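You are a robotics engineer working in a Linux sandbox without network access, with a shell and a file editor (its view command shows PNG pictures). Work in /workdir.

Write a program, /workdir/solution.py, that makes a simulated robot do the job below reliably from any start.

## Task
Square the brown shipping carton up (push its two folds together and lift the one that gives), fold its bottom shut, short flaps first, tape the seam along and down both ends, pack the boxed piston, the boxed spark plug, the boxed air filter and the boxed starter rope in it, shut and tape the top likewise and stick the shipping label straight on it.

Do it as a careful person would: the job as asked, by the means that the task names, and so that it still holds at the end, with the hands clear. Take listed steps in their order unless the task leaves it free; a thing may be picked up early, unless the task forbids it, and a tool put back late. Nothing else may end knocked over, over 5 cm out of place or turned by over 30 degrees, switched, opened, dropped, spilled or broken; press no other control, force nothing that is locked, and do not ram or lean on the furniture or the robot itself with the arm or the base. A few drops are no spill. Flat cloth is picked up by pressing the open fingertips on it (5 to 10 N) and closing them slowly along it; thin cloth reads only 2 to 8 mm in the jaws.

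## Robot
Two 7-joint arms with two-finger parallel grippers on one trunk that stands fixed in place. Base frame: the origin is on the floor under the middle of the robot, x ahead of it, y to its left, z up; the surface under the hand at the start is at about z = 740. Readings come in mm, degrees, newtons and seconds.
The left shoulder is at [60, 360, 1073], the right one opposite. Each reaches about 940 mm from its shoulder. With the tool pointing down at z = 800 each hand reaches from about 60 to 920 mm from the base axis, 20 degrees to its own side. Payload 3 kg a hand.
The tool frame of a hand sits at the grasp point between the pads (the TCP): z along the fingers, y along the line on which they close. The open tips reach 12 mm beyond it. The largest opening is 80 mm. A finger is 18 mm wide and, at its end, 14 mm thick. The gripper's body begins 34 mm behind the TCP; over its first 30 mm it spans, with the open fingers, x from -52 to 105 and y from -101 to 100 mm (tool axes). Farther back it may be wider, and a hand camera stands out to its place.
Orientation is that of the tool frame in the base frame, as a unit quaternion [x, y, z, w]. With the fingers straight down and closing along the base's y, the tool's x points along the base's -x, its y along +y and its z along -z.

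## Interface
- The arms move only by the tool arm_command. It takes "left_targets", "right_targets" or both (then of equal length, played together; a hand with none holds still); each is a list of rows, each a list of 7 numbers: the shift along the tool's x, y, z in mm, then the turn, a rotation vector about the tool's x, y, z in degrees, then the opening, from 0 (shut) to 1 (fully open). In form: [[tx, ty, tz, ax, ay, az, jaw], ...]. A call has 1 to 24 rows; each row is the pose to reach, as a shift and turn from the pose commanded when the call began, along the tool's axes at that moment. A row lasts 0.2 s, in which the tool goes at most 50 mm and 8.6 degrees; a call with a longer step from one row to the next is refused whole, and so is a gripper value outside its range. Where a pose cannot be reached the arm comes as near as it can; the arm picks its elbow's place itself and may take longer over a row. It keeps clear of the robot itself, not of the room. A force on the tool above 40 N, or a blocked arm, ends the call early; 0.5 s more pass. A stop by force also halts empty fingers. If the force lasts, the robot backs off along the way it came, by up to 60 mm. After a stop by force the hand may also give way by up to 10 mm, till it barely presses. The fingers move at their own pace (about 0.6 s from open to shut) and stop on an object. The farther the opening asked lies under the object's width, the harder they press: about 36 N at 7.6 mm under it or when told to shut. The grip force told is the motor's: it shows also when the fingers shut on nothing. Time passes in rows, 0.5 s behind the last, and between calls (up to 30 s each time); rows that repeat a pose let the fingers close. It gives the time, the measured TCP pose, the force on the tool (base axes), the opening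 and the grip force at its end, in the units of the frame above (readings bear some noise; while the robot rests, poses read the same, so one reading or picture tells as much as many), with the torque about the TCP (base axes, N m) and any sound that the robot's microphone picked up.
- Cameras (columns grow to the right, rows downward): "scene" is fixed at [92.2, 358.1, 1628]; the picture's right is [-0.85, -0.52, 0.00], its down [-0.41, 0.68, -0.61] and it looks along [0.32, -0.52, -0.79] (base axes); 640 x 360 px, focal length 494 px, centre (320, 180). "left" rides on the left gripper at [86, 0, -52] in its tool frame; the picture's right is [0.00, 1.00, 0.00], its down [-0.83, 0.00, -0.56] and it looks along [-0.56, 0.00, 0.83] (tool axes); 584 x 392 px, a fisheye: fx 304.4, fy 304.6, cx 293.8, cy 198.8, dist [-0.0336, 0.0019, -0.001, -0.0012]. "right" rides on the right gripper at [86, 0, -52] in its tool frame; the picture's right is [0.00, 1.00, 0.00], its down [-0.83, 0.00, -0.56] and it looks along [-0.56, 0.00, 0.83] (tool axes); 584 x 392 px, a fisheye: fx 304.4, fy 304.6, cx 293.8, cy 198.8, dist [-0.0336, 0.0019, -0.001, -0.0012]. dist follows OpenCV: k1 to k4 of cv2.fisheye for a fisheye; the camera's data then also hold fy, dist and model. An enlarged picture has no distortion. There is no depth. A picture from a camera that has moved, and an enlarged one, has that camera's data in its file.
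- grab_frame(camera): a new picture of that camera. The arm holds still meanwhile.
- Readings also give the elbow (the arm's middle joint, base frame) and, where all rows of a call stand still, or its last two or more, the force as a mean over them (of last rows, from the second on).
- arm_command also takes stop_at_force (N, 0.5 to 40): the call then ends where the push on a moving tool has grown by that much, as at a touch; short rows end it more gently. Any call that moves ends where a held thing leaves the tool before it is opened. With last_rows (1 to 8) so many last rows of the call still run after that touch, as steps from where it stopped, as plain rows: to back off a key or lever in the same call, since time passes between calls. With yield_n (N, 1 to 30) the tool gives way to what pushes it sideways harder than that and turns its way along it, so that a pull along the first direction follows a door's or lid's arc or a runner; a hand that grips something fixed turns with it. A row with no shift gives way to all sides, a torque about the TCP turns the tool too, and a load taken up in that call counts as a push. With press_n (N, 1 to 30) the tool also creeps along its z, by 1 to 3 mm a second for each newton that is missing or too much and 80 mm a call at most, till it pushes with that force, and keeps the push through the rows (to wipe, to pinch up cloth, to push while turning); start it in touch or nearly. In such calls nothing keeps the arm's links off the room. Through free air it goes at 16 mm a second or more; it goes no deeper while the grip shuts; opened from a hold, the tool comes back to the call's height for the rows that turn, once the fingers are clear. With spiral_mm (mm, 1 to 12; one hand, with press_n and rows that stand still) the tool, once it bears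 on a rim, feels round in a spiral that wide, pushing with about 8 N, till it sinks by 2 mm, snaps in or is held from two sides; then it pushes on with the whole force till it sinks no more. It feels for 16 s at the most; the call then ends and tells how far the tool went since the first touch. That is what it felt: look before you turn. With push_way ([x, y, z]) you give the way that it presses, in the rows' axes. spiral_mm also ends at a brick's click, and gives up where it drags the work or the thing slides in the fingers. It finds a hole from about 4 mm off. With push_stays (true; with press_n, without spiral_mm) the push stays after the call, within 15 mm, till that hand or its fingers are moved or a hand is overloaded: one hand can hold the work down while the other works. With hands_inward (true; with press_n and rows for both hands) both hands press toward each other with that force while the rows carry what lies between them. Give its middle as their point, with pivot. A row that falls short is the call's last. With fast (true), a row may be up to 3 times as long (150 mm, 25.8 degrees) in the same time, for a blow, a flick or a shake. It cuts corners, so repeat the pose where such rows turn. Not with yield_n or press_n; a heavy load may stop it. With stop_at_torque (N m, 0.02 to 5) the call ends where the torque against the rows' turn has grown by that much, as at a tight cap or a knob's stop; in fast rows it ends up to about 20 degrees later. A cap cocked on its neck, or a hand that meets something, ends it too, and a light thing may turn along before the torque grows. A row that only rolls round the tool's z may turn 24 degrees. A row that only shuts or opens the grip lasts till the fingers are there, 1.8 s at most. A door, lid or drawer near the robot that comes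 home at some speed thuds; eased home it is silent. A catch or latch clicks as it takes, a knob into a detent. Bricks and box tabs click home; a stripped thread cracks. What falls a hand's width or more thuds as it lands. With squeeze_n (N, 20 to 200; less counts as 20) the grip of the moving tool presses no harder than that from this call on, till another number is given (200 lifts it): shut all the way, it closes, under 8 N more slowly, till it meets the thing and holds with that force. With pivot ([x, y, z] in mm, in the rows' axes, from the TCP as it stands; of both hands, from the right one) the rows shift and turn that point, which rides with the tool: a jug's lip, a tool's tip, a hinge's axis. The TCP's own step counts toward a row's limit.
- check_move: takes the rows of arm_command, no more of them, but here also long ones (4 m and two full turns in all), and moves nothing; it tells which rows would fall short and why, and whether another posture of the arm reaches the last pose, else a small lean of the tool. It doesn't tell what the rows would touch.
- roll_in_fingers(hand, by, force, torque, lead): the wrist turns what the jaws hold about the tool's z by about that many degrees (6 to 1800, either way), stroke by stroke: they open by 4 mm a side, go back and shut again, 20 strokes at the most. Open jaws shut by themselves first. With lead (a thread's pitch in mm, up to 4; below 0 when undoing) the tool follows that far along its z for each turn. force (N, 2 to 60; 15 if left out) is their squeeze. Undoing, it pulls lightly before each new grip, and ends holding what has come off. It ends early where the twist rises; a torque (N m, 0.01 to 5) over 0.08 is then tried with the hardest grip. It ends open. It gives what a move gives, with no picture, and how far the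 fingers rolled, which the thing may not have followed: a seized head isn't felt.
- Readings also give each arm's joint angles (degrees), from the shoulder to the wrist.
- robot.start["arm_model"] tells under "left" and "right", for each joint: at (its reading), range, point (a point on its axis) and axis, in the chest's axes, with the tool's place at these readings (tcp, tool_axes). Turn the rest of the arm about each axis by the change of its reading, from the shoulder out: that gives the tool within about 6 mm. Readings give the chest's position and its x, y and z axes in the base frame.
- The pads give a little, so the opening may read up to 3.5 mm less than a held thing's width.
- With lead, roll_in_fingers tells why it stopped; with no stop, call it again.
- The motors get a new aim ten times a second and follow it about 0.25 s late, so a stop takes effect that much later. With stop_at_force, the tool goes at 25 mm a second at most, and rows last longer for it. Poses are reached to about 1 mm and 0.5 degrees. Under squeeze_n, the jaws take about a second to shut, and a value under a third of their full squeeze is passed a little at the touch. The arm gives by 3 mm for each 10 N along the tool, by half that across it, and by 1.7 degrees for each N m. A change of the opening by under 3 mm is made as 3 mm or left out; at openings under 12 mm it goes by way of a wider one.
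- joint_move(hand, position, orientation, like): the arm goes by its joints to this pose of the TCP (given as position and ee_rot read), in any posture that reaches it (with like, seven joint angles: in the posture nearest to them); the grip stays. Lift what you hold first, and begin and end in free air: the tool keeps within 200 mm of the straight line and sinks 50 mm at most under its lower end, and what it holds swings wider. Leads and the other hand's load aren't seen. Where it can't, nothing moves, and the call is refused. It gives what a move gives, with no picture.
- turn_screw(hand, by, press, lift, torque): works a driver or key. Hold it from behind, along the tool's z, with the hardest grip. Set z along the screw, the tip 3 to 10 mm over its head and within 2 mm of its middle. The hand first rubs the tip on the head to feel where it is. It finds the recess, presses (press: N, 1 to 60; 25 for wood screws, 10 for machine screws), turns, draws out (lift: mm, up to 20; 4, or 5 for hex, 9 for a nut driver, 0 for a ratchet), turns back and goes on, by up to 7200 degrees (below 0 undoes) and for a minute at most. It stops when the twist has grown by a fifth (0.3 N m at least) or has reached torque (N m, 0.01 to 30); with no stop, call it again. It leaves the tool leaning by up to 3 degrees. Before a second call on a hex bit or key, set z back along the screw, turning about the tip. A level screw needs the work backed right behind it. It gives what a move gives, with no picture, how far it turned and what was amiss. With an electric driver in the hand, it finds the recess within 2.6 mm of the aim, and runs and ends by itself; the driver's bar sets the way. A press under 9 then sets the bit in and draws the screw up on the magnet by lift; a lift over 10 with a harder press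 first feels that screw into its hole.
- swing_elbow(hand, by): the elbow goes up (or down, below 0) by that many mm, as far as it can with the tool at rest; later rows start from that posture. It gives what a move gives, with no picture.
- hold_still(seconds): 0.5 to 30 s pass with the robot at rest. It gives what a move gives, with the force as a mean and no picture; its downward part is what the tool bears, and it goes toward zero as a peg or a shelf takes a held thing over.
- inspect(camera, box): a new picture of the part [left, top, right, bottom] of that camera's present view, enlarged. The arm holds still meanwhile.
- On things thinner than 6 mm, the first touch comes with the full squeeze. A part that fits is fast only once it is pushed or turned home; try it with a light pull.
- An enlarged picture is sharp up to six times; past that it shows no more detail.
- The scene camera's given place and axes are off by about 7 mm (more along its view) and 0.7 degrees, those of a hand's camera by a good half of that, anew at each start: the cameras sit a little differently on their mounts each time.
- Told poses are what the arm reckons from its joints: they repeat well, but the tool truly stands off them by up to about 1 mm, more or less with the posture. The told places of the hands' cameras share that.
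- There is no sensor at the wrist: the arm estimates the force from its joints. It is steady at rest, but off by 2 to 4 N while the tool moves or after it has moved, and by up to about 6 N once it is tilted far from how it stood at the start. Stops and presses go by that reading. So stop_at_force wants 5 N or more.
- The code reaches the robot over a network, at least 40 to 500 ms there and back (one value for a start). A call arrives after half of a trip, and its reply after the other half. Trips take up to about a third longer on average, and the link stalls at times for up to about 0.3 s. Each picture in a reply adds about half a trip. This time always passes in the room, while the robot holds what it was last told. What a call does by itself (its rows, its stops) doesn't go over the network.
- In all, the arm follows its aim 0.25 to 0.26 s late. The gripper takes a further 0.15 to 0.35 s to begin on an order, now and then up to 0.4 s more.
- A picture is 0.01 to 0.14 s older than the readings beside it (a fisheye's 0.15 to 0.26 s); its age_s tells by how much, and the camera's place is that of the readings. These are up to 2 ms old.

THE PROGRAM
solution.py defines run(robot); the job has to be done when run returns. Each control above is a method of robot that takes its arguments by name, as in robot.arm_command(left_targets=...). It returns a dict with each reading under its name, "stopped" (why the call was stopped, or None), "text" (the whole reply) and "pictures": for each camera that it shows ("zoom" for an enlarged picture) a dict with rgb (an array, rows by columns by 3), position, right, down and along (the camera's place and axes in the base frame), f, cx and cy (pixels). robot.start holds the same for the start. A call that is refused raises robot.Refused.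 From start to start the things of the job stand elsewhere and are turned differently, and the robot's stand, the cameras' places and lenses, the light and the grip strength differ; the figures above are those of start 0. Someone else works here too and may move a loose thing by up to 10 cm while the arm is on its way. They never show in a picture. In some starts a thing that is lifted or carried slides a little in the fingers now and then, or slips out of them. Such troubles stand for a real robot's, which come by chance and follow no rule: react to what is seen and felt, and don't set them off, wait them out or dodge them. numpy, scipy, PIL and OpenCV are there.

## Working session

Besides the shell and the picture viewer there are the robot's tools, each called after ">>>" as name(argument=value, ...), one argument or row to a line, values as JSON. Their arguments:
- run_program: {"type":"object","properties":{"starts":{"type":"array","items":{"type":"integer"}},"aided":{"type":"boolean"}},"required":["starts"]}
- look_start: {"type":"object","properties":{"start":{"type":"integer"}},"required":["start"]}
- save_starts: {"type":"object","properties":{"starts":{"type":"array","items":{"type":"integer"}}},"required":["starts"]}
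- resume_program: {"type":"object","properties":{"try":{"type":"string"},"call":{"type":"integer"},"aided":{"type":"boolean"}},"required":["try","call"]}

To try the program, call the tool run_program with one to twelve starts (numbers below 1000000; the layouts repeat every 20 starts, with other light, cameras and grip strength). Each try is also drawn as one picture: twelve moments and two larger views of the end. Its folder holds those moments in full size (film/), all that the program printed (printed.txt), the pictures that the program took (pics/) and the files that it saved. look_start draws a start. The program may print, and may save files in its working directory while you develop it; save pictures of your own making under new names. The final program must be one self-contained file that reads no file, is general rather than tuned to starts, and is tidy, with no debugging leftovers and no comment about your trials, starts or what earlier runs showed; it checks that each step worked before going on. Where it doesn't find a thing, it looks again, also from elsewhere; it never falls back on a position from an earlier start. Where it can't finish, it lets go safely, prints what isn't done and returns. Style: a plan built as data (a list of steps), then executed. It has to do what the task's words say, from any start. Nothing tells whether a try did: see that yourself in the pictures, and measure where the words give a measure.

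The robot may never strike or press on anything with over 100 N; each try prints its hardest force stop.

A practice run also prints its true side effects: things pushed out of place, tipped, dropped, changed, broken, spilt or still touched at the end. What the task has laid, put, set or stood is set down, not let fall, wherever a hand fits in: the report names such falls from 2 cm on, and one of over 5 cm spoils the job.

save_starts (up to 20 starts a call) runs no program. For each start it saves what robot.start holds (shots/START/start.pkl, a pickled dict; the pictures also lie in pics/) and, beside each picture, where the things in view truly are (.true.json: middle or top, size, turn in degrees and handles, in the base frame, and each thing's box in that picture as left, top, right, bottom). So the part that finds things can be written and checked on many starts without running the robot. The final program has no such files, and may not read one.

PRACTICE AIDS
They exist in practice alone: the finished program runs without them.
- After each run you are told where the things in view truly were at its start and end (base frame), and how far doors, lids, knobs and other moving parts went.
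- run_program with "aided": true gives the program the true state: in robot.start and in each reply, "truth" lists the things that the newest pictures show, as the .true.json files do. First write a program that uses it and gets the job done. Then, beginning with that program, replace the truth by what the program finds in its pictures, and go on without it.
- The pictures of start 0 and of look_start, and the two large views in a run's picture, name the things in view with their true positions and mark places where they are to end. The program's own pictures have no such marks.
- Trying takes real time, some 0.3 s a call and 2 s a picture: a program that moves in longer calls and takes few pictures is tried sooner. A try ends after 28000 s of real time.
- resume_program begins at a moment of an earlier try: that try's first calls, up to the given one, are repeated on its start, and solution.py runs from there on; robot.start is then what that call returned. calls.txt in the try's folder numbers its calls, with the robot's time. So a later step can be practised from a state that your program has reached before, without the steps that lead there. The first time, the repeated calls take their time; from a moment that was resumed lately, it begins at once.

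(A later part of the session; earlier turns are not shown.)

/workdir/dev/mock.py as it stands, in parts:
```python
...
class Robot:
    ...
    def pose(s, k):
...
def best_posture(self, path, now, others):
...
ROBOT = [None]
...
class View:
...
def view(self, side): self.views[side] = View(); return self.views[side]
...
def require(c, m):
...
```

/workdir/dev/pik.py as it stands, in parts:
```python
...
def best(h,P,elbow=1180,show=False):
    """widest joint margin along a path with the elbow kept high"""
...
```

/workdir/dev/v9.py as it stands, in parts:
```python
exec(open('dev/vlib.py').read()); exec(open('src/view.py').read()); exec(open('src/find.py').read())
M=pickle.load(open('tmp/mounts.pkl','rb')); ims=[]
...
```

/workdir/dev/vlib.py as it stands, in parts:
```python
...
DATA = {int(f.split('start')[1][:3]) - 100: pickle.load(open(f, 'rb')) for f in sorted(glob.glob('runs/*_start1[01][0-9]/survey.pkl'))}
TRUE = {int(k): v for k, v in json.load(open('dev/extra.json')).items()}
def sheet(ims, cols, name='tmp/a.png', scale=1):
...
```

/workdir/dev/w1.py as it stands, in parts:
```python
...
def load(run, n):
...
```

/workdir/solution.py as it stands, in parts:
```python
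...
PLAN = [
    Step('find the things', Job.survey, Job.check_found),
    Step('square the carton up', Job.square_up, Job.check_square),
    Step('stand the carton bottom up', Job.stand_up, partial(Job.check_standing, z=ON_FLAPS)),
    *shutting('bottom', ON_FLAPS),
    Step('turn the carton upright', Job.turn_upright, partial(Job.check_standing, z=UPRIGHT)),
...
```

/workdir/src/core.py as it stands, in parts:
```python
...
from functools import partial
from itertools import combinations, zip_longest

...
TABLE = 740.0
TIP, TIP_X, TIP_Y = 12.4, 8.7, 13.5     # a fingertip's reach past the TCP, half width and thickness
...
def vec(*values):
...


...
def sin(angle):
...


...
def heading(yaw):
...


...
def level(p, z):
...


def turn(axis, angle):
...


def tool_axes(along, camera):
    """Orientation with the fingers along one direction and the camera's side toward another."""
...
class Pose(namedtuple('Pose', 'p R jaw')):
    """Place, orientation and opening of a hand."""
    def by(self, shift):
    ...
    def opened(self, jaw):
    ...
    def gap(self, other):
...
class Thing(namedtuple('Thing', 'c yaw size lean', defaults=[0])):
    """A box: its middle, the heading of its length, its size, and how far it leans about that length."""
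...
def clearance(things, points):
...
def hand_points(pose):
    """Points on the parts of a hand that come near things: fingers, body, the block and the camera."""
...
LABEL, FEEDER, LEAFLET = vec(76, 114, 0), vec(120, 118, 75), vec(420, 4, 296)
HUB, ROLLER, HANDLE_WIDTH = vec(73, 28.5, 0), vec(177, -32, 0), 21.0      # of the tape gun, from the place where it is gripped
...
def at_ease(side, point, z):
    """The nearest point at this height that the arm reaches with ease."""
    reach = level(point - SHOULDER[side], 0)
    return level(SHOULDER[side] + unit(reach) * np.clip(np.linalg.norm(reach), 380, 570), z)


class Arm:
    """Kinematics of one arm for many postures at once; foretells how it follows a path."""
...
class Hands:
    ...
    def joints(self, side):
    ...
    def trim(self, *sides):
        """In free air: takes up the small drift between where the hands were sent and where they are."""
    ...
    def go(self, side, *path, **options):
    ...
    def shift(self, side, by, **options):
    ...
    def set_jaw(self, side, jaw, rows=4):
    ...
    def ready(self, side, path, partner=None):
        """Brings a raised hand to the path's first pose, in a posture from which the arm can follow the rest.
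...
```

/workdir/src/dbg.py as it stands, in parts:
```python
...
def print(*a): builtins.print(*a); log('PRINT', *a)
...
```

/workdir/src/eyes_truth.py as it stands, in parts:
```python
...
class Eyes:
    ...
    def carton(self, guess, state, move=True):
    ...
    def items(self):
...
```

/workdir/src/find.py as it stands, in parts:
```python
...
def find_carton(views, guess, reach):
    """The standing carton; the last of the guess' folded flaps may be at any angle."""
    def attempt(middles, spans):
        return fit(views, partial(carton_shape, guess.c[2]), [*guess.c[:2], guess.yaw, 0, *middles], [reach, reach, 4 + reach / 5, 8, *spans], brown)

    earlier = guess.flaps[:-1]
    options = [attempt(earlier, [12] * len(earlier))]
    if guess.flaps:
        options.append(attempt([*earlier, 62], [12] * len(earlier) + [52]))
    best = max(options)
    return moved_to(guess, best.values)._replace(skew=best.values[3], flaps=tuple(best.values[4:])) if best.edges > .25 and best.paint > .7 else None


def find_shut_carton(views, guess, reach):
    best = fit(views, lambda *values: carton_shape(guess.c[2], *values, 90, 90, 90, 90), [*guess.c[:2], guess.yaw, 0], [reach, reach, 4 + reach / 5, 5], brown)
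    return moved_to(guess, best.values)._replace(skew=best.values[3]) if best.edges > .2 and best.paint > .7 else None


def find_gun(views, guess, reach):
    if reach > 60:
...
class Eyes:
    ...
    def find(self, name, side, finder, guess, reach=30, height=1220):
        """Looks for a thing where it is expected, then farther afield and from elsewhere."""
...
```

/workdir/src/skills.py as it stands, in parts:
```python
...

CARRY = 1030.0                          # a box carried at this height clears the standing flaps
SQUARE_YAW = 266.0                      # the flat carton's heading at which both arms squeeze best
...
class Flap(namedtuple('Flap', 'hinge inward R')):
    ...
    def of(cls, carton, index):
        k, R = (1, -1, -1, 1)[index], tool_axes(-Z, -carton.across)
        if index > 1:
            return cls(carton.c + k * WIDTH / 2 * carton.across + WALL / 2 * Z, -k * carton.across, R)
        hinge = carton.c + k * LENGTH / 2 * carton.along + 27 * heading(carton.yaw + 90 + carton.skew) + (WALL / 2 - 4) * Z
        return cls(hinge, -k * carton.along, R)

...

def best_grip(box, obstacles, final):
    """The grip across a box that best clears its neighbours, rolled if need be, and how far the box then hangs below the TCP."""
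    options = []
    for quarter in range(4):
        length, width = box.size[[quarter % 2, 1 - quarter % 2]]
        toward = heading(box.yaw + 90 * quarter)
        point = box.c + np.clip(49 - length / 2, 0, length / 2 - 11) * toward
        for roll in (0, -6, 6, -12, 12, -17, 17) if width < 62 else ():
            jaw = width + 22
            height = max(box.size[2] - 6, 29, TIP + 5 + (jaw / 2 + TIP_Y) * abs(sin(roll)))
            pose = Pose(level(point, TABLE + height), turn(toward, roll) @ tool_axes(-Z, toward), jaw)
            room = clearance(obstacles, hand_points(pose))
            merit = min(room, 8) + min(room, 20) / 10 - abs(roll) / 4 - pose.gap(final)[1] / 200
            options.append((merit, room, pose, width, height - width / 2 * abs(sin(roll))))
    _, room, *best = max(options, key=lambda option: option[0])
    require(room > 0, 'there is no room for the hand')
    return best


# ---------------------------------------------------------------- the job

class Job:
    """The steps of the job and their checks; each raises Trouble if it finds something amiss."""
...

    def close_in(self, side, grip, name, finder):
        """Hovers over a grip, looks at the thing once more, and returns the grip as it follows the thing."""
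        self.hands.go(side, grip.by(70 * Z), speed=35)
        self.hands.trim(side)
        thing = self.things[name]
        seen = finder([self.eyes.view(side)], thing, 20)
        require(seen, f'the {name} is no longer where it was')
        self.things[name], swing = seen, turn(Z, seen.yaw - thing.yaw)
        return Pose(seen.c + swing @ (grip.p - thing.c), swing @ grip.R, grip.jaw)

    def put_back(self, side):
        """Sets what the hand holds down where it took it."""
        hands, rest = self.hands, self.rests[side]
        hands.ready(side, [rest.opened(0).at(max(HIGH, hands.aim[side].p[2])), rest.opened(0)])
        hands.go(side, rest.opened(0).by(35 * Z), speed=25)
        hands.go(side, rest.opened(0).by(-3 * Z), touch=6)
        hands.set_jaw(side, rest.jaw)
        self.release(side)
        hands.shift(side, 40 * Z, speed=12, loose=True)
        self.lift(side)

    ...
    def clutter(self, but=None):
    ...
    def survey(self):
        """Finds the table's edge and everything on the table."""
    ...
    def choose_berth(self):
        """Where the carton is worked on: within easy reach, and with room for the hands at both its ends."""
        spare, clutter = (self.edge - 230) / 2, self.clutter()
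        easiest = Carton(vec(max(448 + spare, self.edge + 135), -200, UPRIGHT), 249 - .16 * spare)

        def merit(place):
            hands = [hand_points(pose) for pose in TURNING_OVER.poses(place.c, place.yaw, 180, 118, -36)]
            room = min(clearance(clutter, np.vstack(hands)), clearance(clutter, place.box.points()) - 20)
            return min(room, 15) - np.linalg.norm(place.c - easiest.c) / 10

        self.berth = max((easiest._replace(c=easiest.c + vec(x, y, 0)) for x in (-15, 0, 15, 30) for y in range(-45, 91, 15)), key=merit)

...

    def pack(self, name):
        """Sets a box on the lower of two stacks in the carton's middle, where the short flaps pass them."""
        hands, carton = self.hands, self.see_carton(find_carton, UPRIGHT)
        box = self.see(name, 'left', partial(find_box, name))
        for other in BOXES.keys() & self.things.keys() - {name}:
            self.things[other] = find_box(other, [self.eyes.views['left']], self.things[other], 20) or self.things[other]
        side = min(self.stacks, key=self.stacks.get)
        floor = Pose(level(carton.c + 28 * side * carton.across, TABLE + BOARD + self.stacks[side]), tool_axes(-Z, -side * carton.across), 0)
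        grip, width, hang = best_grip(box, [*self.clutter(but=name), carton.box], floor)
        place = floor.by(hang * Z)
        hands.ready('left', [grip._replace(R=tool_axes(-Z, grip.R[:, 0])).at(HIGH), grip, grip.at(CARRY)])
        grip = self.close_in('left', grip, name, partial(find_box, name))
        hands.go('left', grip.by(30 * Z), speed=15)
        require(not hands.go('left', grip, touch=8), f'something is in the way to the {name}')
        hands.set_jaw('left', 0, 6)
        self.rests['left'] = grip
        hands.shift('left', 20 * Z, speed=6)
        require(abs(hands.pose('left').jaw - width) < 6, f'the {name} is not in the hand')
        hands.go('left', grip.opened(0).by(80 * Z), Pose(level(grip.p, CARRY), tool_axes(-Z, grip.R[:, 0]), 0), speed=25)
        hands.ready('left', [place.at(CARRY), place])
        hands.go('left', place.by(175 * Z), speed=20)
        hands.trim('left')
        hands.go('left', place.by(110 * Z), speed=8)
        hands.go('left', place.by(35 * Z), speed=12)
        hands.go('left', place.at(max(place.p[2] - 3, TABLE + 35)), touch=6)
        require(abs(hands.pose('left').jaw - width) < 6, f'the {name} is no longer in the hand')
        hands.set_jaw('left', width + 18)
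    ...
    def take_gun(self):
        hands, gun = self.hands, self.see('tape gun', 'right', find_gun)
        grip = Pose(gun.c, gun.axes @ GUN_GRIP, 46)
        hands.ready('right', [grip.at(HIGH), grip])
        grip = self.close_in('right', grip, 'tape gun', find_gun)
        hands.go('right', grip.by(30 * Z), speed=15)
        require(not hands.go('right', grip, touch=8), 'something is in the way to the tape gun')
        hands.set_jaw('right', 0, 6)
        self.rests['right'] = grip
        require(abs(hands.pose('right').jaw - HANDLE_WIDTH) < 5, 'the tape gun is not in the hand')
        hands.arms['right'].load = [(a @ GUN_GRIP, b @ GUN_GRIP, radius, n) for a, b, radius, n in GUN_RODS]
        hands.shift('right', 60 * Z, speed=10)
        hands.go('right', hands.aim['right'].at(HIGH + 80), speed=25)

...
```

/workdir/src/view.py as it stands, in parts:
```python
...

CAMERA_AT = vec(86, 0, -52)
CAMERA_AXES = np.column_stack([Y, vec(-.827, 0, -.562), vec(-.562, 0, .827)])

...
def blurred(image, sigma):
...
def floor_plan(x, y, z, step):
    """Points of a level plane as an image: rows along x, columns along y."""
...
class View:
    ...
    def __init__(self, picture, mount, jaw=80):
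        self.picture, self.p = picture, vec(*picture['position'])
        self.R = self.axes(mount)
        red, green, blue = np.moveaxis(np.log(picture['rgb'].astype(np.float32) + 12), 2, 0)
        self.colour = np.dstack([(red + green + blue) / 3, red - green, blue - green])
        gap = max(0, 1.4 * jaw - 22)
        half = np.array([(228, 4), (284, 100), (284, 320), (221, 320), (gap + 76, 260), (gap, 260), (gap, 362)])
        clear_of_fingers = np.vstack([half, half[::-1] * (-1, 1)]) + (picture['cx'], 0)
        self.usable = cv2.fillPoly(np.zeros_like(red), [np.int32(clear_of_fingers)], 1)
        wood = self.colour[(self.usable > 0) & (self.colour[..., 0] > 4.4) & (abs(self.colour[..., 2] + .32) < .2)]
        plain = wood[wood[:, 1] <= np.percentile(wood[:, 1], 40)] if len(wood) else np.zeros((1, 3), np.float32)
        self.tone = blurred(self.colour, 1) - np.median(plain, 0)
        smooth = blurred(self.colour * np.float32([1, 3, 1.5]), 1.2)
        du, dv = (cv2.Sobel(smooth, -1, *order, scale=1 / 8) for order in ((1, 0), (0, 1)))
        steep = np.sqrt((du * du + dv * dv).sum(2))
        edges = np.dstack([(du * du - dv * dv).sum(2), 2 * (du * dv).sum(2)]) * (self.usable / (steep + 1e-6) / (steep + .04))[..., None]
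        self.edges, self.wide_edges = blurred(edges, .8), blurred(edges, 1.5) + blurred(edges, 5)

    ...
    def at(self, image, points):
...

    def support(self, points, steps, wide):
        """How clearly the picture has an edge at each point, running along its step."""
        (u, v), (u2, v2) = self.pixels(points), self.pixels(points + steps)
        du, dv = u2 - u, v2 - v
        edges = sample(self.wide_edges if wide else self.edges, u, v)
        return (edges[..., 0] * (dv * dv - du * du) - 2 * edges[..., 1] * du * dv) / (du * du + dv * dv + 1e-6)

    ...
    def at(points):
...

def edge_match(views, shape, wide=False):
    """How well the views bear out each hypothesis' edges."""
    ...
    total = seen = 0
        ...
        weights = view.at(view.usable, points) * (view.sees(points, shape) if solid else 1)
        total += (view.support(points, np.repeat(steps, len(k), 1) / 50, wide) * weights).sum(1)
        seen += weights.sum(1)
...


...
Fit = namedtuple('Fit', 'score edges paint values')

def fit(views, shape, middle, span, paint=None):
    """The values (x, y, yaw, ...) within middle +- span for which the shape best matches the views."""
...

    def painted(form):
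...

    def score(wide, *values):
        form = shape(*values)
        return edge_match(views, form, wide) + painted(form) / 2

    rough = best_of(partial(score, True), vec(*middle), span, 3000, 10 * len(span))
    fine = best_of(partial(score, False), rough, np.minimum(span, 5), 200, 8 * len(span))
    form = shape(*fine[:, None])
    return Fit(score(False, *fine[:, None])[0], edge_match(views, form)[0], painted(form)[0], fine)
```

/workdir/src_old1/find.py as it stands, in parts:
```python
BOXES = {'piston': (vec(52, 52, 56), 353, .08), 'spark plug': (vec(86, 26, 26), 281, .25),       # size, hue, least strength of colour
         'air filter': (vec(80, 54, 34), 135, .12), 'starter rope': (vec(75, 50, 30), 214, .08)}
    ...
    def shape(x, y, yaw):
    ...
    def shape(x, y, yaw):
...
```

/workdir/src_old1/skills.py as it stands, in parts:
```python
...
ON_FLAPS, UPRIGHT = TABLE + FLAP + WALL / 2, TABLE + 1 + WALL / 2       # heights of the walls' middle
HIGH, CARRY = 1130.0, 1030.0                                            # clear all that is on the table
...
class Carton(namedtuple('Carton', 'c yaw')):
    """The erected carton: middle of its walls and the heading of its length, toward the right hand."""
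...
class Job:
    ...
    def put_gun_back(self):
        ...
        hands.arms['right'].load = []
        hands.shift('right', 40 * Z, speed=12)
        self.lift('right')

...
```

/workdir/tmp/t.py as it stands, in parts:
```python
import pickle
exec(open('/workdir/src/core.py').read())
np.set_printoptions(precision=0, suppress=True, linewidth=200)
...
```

```bash
cd /workdir && python3 - <<'EOF'
s=open('src/view.py').read()
s=s.replace("CAMERA_AT = vec(86, 0, -52)\n","SHARP, SOFT, WIDE = range(3)           # how far an edge's trace is spread\nCAMERA_AT = vec(86, 0, -52)\n")
s=s.replace("self.edges, self.wide_edges = blurred(edges, .8), blurred(edges, 1.5) + blurred(edges, 5)","self.edges = [blurred(edges, .8), blurred(edges, 2.7), blurred(edges, 1.5) + blurred(edges, 5)]")
s=s.replace("def support(self, points, steps, wide):","def support(self, points, steps, spread):").replace("self.wide_edges if wide else self.edges","self.edges[spread]")
s=s.replace("def edge_match(views, shape, wide=False):","def edge_match(views, shape, spread):").replace("/ 50, wide)","/ 50, spread)")
s=s.replace("def fit(views, shape, middle, span, paint=None):","def fit(views, shape, middle, span, paint=None, spread=SHARP):")
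s=s.replace("""    def score(wide, *values):
        form = shape(*values)
        return edge_match(views, form, wide) + painted(form) / 2""","""    def score(spread, *values):
        form = shape(*values)
        return edge_match(views, form, spread) + painted(form) / 2""")
s=s.replace("partial(score, True)","partial(score, WIDE)").replace("partial(score, False)","partial(score, spread)")
s=s.replace("return Fit(score(False, *fine[:, None])[0], edge_match(views, form)[0], painted(form)[0], fine)","return Fit(score(spread, *fine[:, None])[0], edge_match(views, form, spread)[0], painted(form)[0], fine)")
open('src/view.py','w').write(s)
s=open('src/find.py').read()
s=s.replace("8, *spans], brown)","8, *spans], brown, SOFT)").replace("4 + reach / 5, 5], brown)","4 + reach / 5, 5], brown, SOFT)")
s=s.replace("if best.edges > .25 and best.paint > .7","if best.edges > .2 and best.paint > .7").replace("if best.edges > .2 and best.paint > .7 else None\n\n\ndef find_gun","if best.edges > .15 and best.paint > .7 else None\n\n\ndef find_gun")
open('src/find.py','w').write(s)
s=open('src/skills.py').read()
s=s.replace("+ 27 * heading(carton.yaw + 90 + carton.skew)","+ 23 * heading(carton.yaw + 90 + carton.skew)")
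a=s.index("    def close_in("); b=s.index("    def put_back(")
s=s[:a]+'''    def grasp(self, side, grip, name, finder, width):
        """Hovers over the grip, sees that the thing is still there, and takes it."""
        hands, thing = self.hands, self.things[name]
        hands.go(side, grip.by(70 * Z), speed=35)
        hands.trim(side)
        seen = finder([self.eyes.view(side)], thing, 20)
        require(seen and np.linalg.norm(seen.c - thing.c) < 12 and abs(seen.yaw - thing.yaw) < 8, f'the {name} is no longer where it was')
        hands.go(side, grip.by(30 * Z), speed=15)
        require(not hands.go(side, grip, touch=8), f'something is in the way to the {name}')
        hands.set_jaw(side, 0, 6)
        self.rests[side] = grip
        hands.shift(side, 20 * Z, speed=6)
        require(abs(hands.pose(side).jaw - width) < 6, f'the {name} is not in the hand')

'''+s[b:]
a=s.index("        grip = self.close_in('left'"); b=s.index("        hands.go('left', grip.opened(0).by(80 * Z)")
s=s[:a]+"        self.grasp('left', grip, name, partial(find_box, name), width)\n"+s[b:]
a=s.index("        grip = self.close_in('right'"); b=s.index("        hands.arms['right'].load = [(a @")
s=s[:a]+"        self.grasp('right', grip, 'tape gun', find_gun, HANDLE_WIDTH)\n"+s[b:]
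s=s.replace("hands.shift('right', 60 * Z, speed=10)\n        hands.go('right', hands.aim['right'].at(HIGH + 80)","hands.shift('right', 40 * Z, speed=12)\n        hands.go('right', hands.aim['right'].at(HIGH + 80)")
open('src/skills.py','w').write(s)
EOF
cat > dev/w4.py <<'EOF'
import sys; args = sys.argv[1:]; sys.argv[1:] = []
exec(open('/workdir/dev/mock.py').read())
def setup(n):
    robot = ROBOT[0] = Robot(n); robot.edge = robot.T['red tape gun']['centre'][0] - 214; lf = json.load(open(f'/workdir/tmp/leaf{n}.json')); robot.leaf = Thing(vec(*lf[:3]), lf[3], LEAFLET, -27)
    job = Job(robot); robot.hands = job.hands; robot.boxes = {}; robot.step = ''; job.survey(); job.choose_berth(); job.carton = job.berth; return job
if __name__ == '__main__':
  for n in map(int, args):
    job = setup(n); o = f'{n:2d}'; carton = job.carton; arm = job.hands.arms['left']
    for name, side in zip(BOXES, (-1, 1, 1, -1)):
        box = job.things[name]; floor = Pose(level(carton.c, TABLE), tool_axes(-Z, -side * carton.across), 0); obs = [*job.clutter(but=name), carton.box]
        grip, width, hang = best_grip(box, obs, floor)
        m = arm.best_posture([grip.by(100 * Z), grip], job.hands.joints('left'), [None] * 2)[1]
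        o += f' | {name[-4:]} {box.c[:2]} room {clearance(obs, hand_points(grip)):.0f} roll {np.degrees(np.arccos(-grip.R[2, 2])):.0f} m {m:.0f}'; del job.things[name]
    print(o)
EOF
export OMP_NUM_THREADS=1 OPENBLAS_NUM_THREADS=1; (python3 dev/w4.py 0 1 2 3 4 5 6 7 8 9 > tmp/o1 2>&1 & python3 dev/w4.py 10 11 12 13 14 15 16 17 18 19 > tmp/o2 2>&1; wait); cat tmp/o1 tmp/o2 | sed 's/\.//g'
```

```text
 0 | ston [419 200] room 32 roll 0 m 12 | plug [393 297] room 115 roll 0 m 10 | lter [530  92] room 11 roll 0 m 22 | rope [361 101] room 46 roll 0 m 19
 1 | ston [414 261] room 22 roll 0 m 13 | plug [376 151] room 32 roll 0 m 11 | lter [515 216] room 11 roll 0 m 22 | rope [550  36] room 24 roll 0 m 35
 2 | ston [337  72] room 44 roll 0 m 15 | plug [286 224] room 33 roll 0 m -0 | lter [413 319] room 77 roll 0 m 12 | rope [450 114] room 12 roll 17 m 30
 3 | ston [410 161] room 38 roll 0 m 14 | plug [431 283] room 31 roll 0 m 7 | lter [534 198] room 2 roll 0 m 24 | rope [553 120] room 20 roll 0 m 22
 4 | ston [440  63] room 22 roll 0 m 20 | plug [629 345] room 30 roll 0 m 22 | lter [636 242] room 27 roll 0 m 23 | rope [528 166] room 47 roll 0 m 24
 5 | ston [473 143] room 33 roll 0 m 25 | plug [376 122] room 43 roll 0 m 13 | lter [414 241] room 94 roll 0 m 16 | rope [507 383] room 127 roll 0 m 13
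 6 | ston [421  69] room 26 roll 0 m 29 | plug [410 267] room 45 roll 0 m 14 | lter [545 341] room 64 roll 0 m 30 | rope [531 146] room 24 roll 0 m 26
 7 | ston [482 267] room 17 roll 0 m 19 | plug [600 364] room 38 roll 0 m 23 | lter [566 221] room 103 roll 0 m 22 | rope [736 314] room 6 roll 0 m 34
 8 | ston [358 124] room 58 roll 0 m 13 | plug [373 234] room 74 roll 0 m 6 | lter [535 256] room 28 roll 0 m 27 | rope [506  74] room 37 roll 0 m 22
 9 | ston [660 317] room 54 roll 0 m 26 | plug [414 133] room 34 roll 0 m 19 | lter [653 166] room 47 roll 0 m 27 | rope [535 155] room 84 roll 0 m 26
10 | ston [482 272] room 48 roll 0 m 23 | plug [484 361] room 126 roll 0 m 25 | lter [555 142] room 22 roll 0 m 26 | rope [447 157] room 101 roll 0 m 20
11 | ston [728  46] room 22 roll 0 m 25 | plug [396 196] room 59 roll 0 m 16 | lter [530 336] room 44 roll 0 m 24 | rope [552 210] room 14 roll 0 m 22
12 | ston [702 281] room 12 roll 0 m 15 | plug [425 104] room 5 roll 0 m 24 | lter [627 197] room 11 roll 0 m 23 | rope [506 104] room 51 roll 0 m 26
13 | ston [519 248] room 30 roll 0 m 17 | plug [625 142] room 2 roll 17 m 19 | lter [640 289] room 10 roll 12 m 32 | rope [502 122] room 41 roll 0 m 25
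14 | ston [445 160] room 25 roll 0 m 21 | plug [452 254] room 30 roll 0 m 15 | lter [567 220] room 16 roll 0 m 23 | rope [549 108] room 50 roll 0 m 16
15 | ston [438 133] room 28 roll 0 m 21 | plug [655 300] room 30 roll 0 m 25 | lter [556 242] room 34 roll 0 m 22 | rope [542 113] room 46 roll 0 m 28
16 | ston [339  64] room 30 roll 0 m 22 | plug [332 168] room 49 roll 0 m -1 | lter [539 292] room 67 roll 0 m 28 | rope [482 113] room 44 roll 0 m 26
17 | ston [475 125] room 23 roll 0 m 26 | plug [471 299] room 53 roll 0 m 23 | lter [579 263] room 75 roll 0 m 23 | rope [574 132] room 37 roll 0 m 22
18 | ston [510  48] room 33 roll 0 m 33 | plug [432 210] room 92 roll 0 m 10 | lter [686 247] room 11 roll 0 m 29 | rope [636 109] room 11 roll 0 m 27
19 | ston [496 129] room 23 roll 0 m 22 | plug [448 313] room 28 roll 0 m 18 | lter [547 309] room 91 roll 0 m 22 | rope [579 135] room 1 roll 12 m 17
```

```bash
cd /workdir && cat > dev/w5.py <<'EOF'
__name__ = 'x'; exec(open('/workdir/dev/w4.py').read())
for n in map(int, args):
    job = setup(n); arm = job.hands.arms['left']; box = job.things['spark plug']; print(n, box.c, box.yaw)
    for q in (0, 2):
        toward = heading(box.yaw + 90 * q); o = ''
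        for roll, pitch in ((0, 0), (12, 0), (-12, 0), (0, 10), (0, -10)):
            R = turn(toward, roll) @ tool_axes(-Z, toward) @ turn(Y, pitch); grip = Pose(level(box.c, TABLE + 29), R, 48)
            arm.best_posture([Pose(at_ease('left', grip.p, HIGH), tool_axes(-Z, toward), 48), grip.by(120 * Z), grip], job.hands.joints('left'), [None] * 3); o += f'\n   {q} {roll} {pitch} ' + arm.why.split('q0')[0]
        print(o[1:])
EOF
python3 dev/w5.py 0 2 16; V=1 B=3 python3 dev/mock.py 7 | cut -c1-250
```

```text
0 [393. 297. 753.] 90.0
   0 0 0 -0: q4=33 q4=7 sing=-0 
   0 12 0 15: q4=33 q4=15 q4=17 
   0 -12 0 -3: mast=0 mast=4 mast=8 
   0 0 10 9: wall=29 q4=9 sing=9 
   0 0 -10 7: q4=33 q4=7 sing=7 
   2 0 0 -1: q7=25 q4=7 sing=-1 
   2 12 0 -10: mast=-6 mast=-7 mast=-5 
   2 -12 0 15: q7=24 q4=15 q4=17 
   2 0 10 7: q7=21 q4=7 sing=7 
   2 0 -10 7: mast=15 q4=11 sing=7 
2 [286. 224. 753.] -74.0
   0 0 0 -1: q7=14 q4=-1 mast=1 
   0 12 0 -4: mast=-2 q4=-4 mast=-4 
   0 -12 0 4: mast=7 q4=4 mast=10 
   0 0 10 -5: mast=11 q4=-5 mast=-1 
   0 0 -10 2: q7=12 q4=2 mast=3 
   2 0 0 -10: wall=25 q4=-6 sing=-10 
   2 12 0 4: mast=7 q4=4 mast=9 
   2 -12 0 -10: wall=-1 q4=-9 sing=5 
   2 0 10 2: mast=20 q4=2 q4=7 
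   2 0 -10 -6: mast=9 q4=-4 mast=-6 
16 [332. 168. 753.] 100.0
   0 0 0 8: mast=17 q4=10 mast=10 
   0 12 0 12: wall=25 q4=12 sing=14 
   0 -12 0 2: wall=6 q4=2 sing=2 
   0 0 10 12: mast=24 q4=13 mast=13 
   0 0 -10 1: q4=33 q4=3 sing=1 
   2 0 0 9: q7=15 q4=10 mast=9 
   2 12 0 1: q7=14 q4=6 mast=1 
   2 -12 0 3: mast=10 mast=4 mast=3 
   2 0 10 -5: mast=10 q4=8 mast=-5 
   2 0 -10 7: q7=12 q7=8 mast=9 
finthi[l32 r36 a322 f351 l:piston209 j0]
       first pose unreachable
No view from there: the right arm has no posture for this.
       first pose unreachable
No view from there: the right arm has no posture for this.
squup[l16 r19 a102 f194 r:gunB21 j0]
       -1082: q2=1 q2=-41 q2=-46 q2=-44 q2=-38 q2=-7(FAR) q2=-10(FAR) q2=-12(FAR) q2=-12(FAR) q2=-12(FAR) q2=-12(FAR) q2=-7(FAR) wall=1 q0=[-22.  98. 131. 101. -91. 131. -14.]
stabotup[l33 r56 a341 f408 l:piston322 j0] !!the left arm has no posture for this @transport,approach,ready
      -1082: q2=1 q2=-41 q2=-46 q2=-44 q2=-38 q2=-7(FAR) q2=-10(FAR) q2=-12(FAR) q2=-12(FAR) q2=-12(FAR) q2=-12(FAR) q2=-7(FAR) wall=1 q0=[-22.  98. 131. 101. -91. 131. -14.]
7 e430 t121 c43 cpu7
```

```bash
cd /workdir && python3 - <<'EOF'
s=open('src/core.py').read()
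s=s.replace("np.clip(np.linalg.norm(reach), 380, 570), z)","np.clip(np.linalg.norm(reach), 380, 570 - .6 * max(0, z - 1150)), z)")
open('src/core.py','w').write(s)
EOF
cat > tmp/plan.py <<'EOF'
_f = Arm.follow
def follow(self, Q, path, others):
    r = _f(self, Q, path, others)
    if len(Q) > 5 and r[1].max() < -100:
        print(len(Q), [p.p for p in path]); i = np.argmin(abs(Q[:, 2])); print(r[0][i], r[1][i])
    return r
Arm.follow = follow
EOF
V=1 B=3 python3 dev/mock.py 7 | cut -c1-450; echo > tmp/plan.py
```

```text
finthi[l32 r36 a322 f351 l:piston209 j0]
squup[l16 r19 a102 f194 r:gunB21 j0]
101 [array([ 555.,   78., 1130.]), array([600.,   0., 926.]), array([595., -17., 866.]), array([594., -41., 866.]), array([594., -41., 936.]), array([636., -88., 975.]), array([ 655., -102.,  971.]), array([ 666., -112.,  940.]), array([ 666., -112.,  915.]), array([ 666., -112.,  904.]), array([681., -93., 904.]), array([698., -75., 964.]), array([ 555.,   78., 1130.])]
[[  30.    2.   -0.  108.    0.   71.  -60.]
 [  19.   27.    6.  109.   58.   52. -106.]
 [  20.   34.    8.  107.   61.   47. -110.]
 [  22.   35.    9.  105.   61.   46. -109.]
 [  22.   28.    8.  106.   58.   50. -102.]
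 [  18.   63.   12.   45.   39.  107.  -80.]
 [   8.   72.   31.   45.   36.  109.  -48.]
 [   3.   81.   45.   45.   35.   99.  -14.]
 [   3.   83.   47.   45.   33.   98.  -13.]
 [   2.   85.   48.   45.   31.   97.  -13.]
 [   0.   86.   50.   45.   28.   97.  -12.]
 [  -3.   85.   57.   45.   24.   99.   -8.]
 [ -29.    4.   60.  108.   -3.   71.   -3.]] -1437.957414734722
       -1082: q2=1 q2=-41 q2=-46 q2=-44 q2=-38 q2=-7(FAR) q2=-10(FAR) q2=-12(FAR) q2=-12(FAR) q2=-12(FAR) q2=-12(FAR) q2=-7(FAR) wall=1 q0=[-22.  98. 131. 101. -91. 131. -14.]
stabotup[l33 r56 a338 f409 l:piston322 j0] !!the left arm has no posture for this @transport,approach,ready
      -1082: q2=1 q2=-41 q2=-46 q2=-44 q2=-38 q2=-7(FAR) q2=-10(FAR) q2=-12(FAR) q2=-12(FAR) q2=-12(FAR) q2=-12(FAR) q2=-7(FAR) wall=1 q0=[-22.  98. 131. 101. -91. 131. -14.]
7 e430 t121 c43 cpu6
```

```bash
cd /workdir && python3 - <<'EOF'
s=open('src/skills.py').read()
a=s.index("def best_grip("); b=s.index("# ---------------------------------------------------------------- the job")
s=s[:a]+'''Grip = namedtuple('Grip', 'merit pose width hang')


def grips(box, obstacles):
    """The grips across a box that clear its neighbours, rolled if need be; the box then hangs that far below the TCP."""
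    for quarter in range(4):
        length, width = box.size[[quarter % 2, 1 - quarter % 2]]
        toward, jaw = heading(box.yaw + 90 * quarter), width + 22
        for roll, shift in product((0, -6, 6, -12, 12, -17, 17), (0, -10, 10)) if width < 62 else ():
            point = box.c + np.clip(max(0, 49 - length / 2) + shift, 11 - length / 2, length / 2 - 11) * toward
            height = max(box.size[2] - 6, 29, TIP + 5 + (jaw / 2 + TIP_Y) * abs(sin(roll)))
            pose = Pose(level(point, TABLE + height), turn(toward, roll) @ tool_axes(-Z, toward), jaw)
            room = clearance(obstacles, hand_points(pose))
            if room > 0:
                yield Grip(min(room, 9) + min(room, 20) / 10 - abs(roll) / 4 - abs(shift) / 4, pose, width, height - width / 2 * abs(sin(roll)))


'''+s[b:]
open('tmp/sk_try.py','w').write(s)
s=open('src/skills.py').read()
s=s.replace("vec(max(448 + spare, self.edge + 135), -200, UPRIGHT)","vec(448 + spare, -200, UPRIGHT)")
open('src/skills.py','w').write(s)
EOF
cat > tmp/plan.py <<'EOF'
if os.environ.get('BERTH'):
    bx, by, byaw = map(float, os.environ['BERTH'].split(','))
    def choose_berth(self): self.berth = Carton(vec(bx, by, UPRIGHT), byaw)
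    Job.choose_berth = choose_berth
    PLAN[:] = [s for s in PLAN if 'pack' not in s.name]
EOF
export OMP_NUM_THREADS=1 OPENBLAS_NUM_THREADS=1; f(){ for b in "$@"; do echo $b $(BERTH=$b V=1 python3 dev/mock.py 7 | grep -E '^(stab|tapb|turu|tapt|layl|firsho|secsho)' | sed 's/ [lr]:[a-z ]*-*[0-9A-Z]*//' | cut -c1-70); done; }; (f 548,-200,233 548,-175,233 560,-160,238 > tmp/o1 & f 548,-175,240 560,-180,240 535,-180,236 > tmp/o2; wait); cat tmp/o1 tmp/o2
```

```text
548,-200,233 stabotup[l33 r56 a338 f409 j0] !!the left arm has no posture for this
548,-175,233 stabotup[l33 r56 a338 f409 j0] !!the left arm has no posture for this
560,-160,238 stabotup[l33 r56 a338 f409 j0] !!the left arm has no posture for this
548,-175,240 stabotup[l14 r22 a250 f152 j0] firshobot[l32 r28 a304 f387 j0] secshobot[l32 r40 a228 f292 j0] tapbot[l32 r30 a339 f156 j1] !!the right arm has no posture for this @
560,-180,240 stabotup[l8 r25 a250 f140 j0] firshobot[l32 r29 a314 f377 j0] secshobot[l32 r41 a234 f281 j0] tapbot[l32 r30 a352 f156 j1] !!the right arm has no posture for this @
535,-180,236 stabotup[l7 r16 a249 f134 j0] firshobot[l32 r24 a304 f399 j0] secshobot[l32 r39 a231 f295 j0] tapbot[l13 r27 a3 f148 j5] turupr[l32 r7 a240 f187 j3] firshotop[l32 r14 a303 f361 j0] secshotop[l32 r30 a231 f256 j0] taptop[l5 r21 a3 f148 j5] laylabon[l25 r37 a277 f220 j3]
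```

```bash
cd /workdir && cp tmp/sk_try.py src/skills.py && python3 - <<'EOF'
s=open('src/core.py').read()
s=s.replace("from itertools import combinations, zip_longest","from itertools import combinations, product, zip_longest")
open('src/core.py','w').write(s)
s=open('src/skills.py').read()
s=s.replace("""        spare, clutter = (self.edge - 230) / 2, self.clutter()
        easiest = Carton(vec(max(448 + spare, self.edge + 135), -200, UPRIGHT), 249 - .16 * spare)""","""        x, clutter = min(333 + self.edge / 2, 530), self.clutter()
        easiest = Carton(vec(x, -200, UPRIGHT), 249 - .16 * (x - 448))""")
s=s.replace("for x in (-15, 0, 15, 30) for y in range(-45, 91, 15)), key=merit)","for x in (-15, 0, 15) for y in range(-45, 76, 15)), key=merit)")
s=s.replace("CARRY = 1030.0 ","CARRY = 1060.0 ")
s=s.replace('''# ---------------------------------------------------------------- the job
''','''def way_down(grip):
    """The left hand's way to a grip, from where the arm is at ease."""
    return [Pose(at_ease('left', grip.p, HIGH), tool_axes(-Z, level(grip.R[:, 0], 0)), grip.jaw), grip.by(120 * Z), grip]


# ---------------------------------------------------------------- the job
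''')
s=s.replace('''    def pack(self, name):''','''    def best_grip(self, name, final):
        """The grip on a box with most room around the hand, most ease for the arm and least turning to the final pose."""
        options = [grip._replace(merit=grip.merit - grip.pose.gap(final)[1] / 200)
                   for grip in grips(self.things[name], [*self.clutter(but=name), self.carton.box])]
        require(options, 'there is no room for the hand')
        best = Grip(-np.inf, None, 0, 0)
        for grip in sorted(options, key=lambda grip: -grip.merit):
            if grip.merit > best.merit:
                ease = self.hands.arms['left'].best_posture(way_down(grip.pose), self.hands.joints('left'), [None] * 3)[1]
                best = max(best, grip._replace(merit=grip.merit - max(0, 8 - ease)), key=lambda grip: grip.merit)
        return best

    def pack(self, name):''')
s=s.replace('''        grip, width, hang = best_grip(box, [*self.clutter(but=name), carton.box], floor)
        place = floor.by(hang * Z)
        hands.ready('left', [grip._replace(R=tool_axes(-Z, grip.R[:, 0])).at(HIGH), grip, grip.at(CARRY)])
''','''        _, grip, width, hang = self.best_grip(name, floor)
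        way, place = way_down(grip), floor.by(hang * Z)
        hands.ready('left', way)
        hands.go('left', way[1], speed=35)
''')
s=s.replace("hands.go('left', grip.opened(0).by(80 * Z), Pose(level(grip.p, CARRY), tool_axes(-Z, grip.R[:, 0]), 0), speed=25)","hands.go('left', way[1].opened(0), way[0].opened(0).at(CARRY), speed=25)")
open('src/skills.py','w').write(s)
s=open('dev/w4.py').read()
s=s.replace("grip, width, hang = best_grip(box, obs, floor)","_, grip, width, hang = job.best_grip(name, floor)").replace("arm.best_posture([grip.by(100 * Z), grip], job.hands.joints('left'), [None] * 2)[1]","arm.best_posture(way_down(grip), job.hands.joints('left'), [None] * 3)[1]")
s=s.replace("{box.c[:2]} room","{np.linalg.norm((box.c-grip.p)[:2]):.0f} room")
open('dev/w4.py','w').write(s)
EOF
export OMP_NUM_THREADS=1 OPENBLAS_NUM_THREADS=1; (python3 dev/w4.py 0 1 2 3 7 8 > tmp/o1 2>&1 & python3 dev/w4.py 12 13 16 18 19 > tmp/o2 2>&1; wait); cat tmp/o1 tmp/o2 | sed 's/\.//g'; python3 - <<'EOF'
import json
T=json.load(open('/workdir/dev/extra.json'))
for n in ('3','12','13','19','7'):
    print(n,[(k.split()[-1],t['centre'][:2],t['yaw']) for k,t in T[n].items() if 'boxed' in k or 'label' in k])
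EOF
```

```text
 0 | ston 15 room 32 roll 0 m 11 | plug 6 room 110 roll 6 m 10 | lter 9 room 11 roll 0 m 22 | rope 12 room 130 roll 0 m 10
 1 | ston 15 room 28 roll 0 m 8 | plug 6 room 32 roll 0 m 11 | lter 9 room 11 roll 0 m 16 | rope 12 room 24 roll 0 m 25
 2 | ston 15 room 44 roll 0 m 12 | plug 6 room 23 roll 17 m 7 | lter 9 room 70 roll 6 m 9 | rope 12 room 12 roll 17 m 18
 3 | ston 15 room 38 roll 0 m 13 | plug 6 room 21 roll 6 m 17 | lter 9 room 2 roll 0 m 22 | rope 12 room 20 roll 0 m 22
 7 | ston 15 room 17 roll 0 m 18 | plug 6 room 38 roll 0 m 22 | lter 9 room 103 roll 0 m 23 | rope 22 room 11 roll 0 m 32
 8 | ston 15 room 58 roll 0 m 12 | plug 6 room 67 roll 6 m 10 | lter 9 room 28 roll 0 m 23 | rope 12 room 37 roll 0 m 22
12 | ston 15 room 19 roll 0 m 31 | plug 6 room 5 roll 0 m 16 | lter 9 room 11 roll 0 m 23 | rope 12 room 51 roll 0 m 22
13 | ston 15 room 30 roll 0 m 10 | plug 6 room 2 roll 17 m 20 | lter 9 room 10 roll 12 m 22 | rope 12 room 41 roll 0 m 22
16 | ston 15 room 30 roll 0 m 15 | plug 6 room 44 roll 0 m 9 | lter 9 room 67 roll 0 m 21 | rope 11 room 44 roll 0 m 19
18 | ston 15 room 33 roll 0 m 22 | plug 6 room 92 roll 0 m 10 | lter 9 room 11 roll 0 m 29 | rope 11 room 11 roll 0 m 27
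19 | ston 15 room 23 roll 0 m 21 | plug 6 room 28 roll 0 m 8 | lter 9 room 91 roll 0 m 24 | rope 12 room 1 roll 12 m 11
3 [('piston', [410.0, 161.0], -121.0), ('plug', [431.0, 283.0], 68.0), ('filter', [534.0, 198.0], -176.0), ('rope', [553.0, 120.0], 91.0), ('label', [633.0, 238.0], -87.0), ('feeder', [659.0, 240.0], -87.0)]
12 [('piston', [702.0, 281.0], 49.0), ('plug', [425.0, 104.0], 106.0), ('filter', [627.0, 197.0], -174.0), ('rope', [506.0, 104.0], 100.0), ('label', [733.0, 150.0], -77.0), ('feeder', [758.0, 156.0], -77.0)]
13 [('piston', [519.0, 248.0], -150.0), ('plug', [625.0, 142.0], -115.0), ('filter', [640.0, 289.0], -136.0), ('rope', [502.0, 122.0], 109.0), ('label', [720.0, 150.0], -90.0), ('feeder', [746.0, 150.0], -90.0)]
19 [('piston', [496.0, 129.0], 58.0), ('plug', [448.0, 313.0], -64.0), ('filter', [547.0, 309.0], 109.0), ('rope', [579.0, 135.0], -175.0), ('label', [676.0, 149.0], -105.0), ('feeder', [701.0, 142.0], -105.0)]
7 [('piston', [482.0, 267.0], -86.0), ('plug', [600.0, 364.0], -82.0), ('filter', [566.0, 221.0], -174.0), ('rope', [736.0, 314.0], 76.0), ('label', [770.0, 200.0], -90.0), ('feeder', [796.0, 200.0], -90.0)]
```

```bash
cd /workdir && cat > dev/w6.py <<'EOF'
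exec(open('dev/vlib.py').read())
M=pickle.load(open('tmp/mounts.pkl','rb')); ims=[]
for n in (13,19,12,3,18,1):
    v=View(DATA[n]['ln'][0],M[n,'l']); e=TRUE[n]['red tape gun']['centre'][0]-214
    ims.append(v.at(v.picture['rgb'], floor_plan((e+40,e+440),(0,400),775,1)))
sheet(ims,3)
EOF
python3 dev/w6.py
```

```text
(no output)
```

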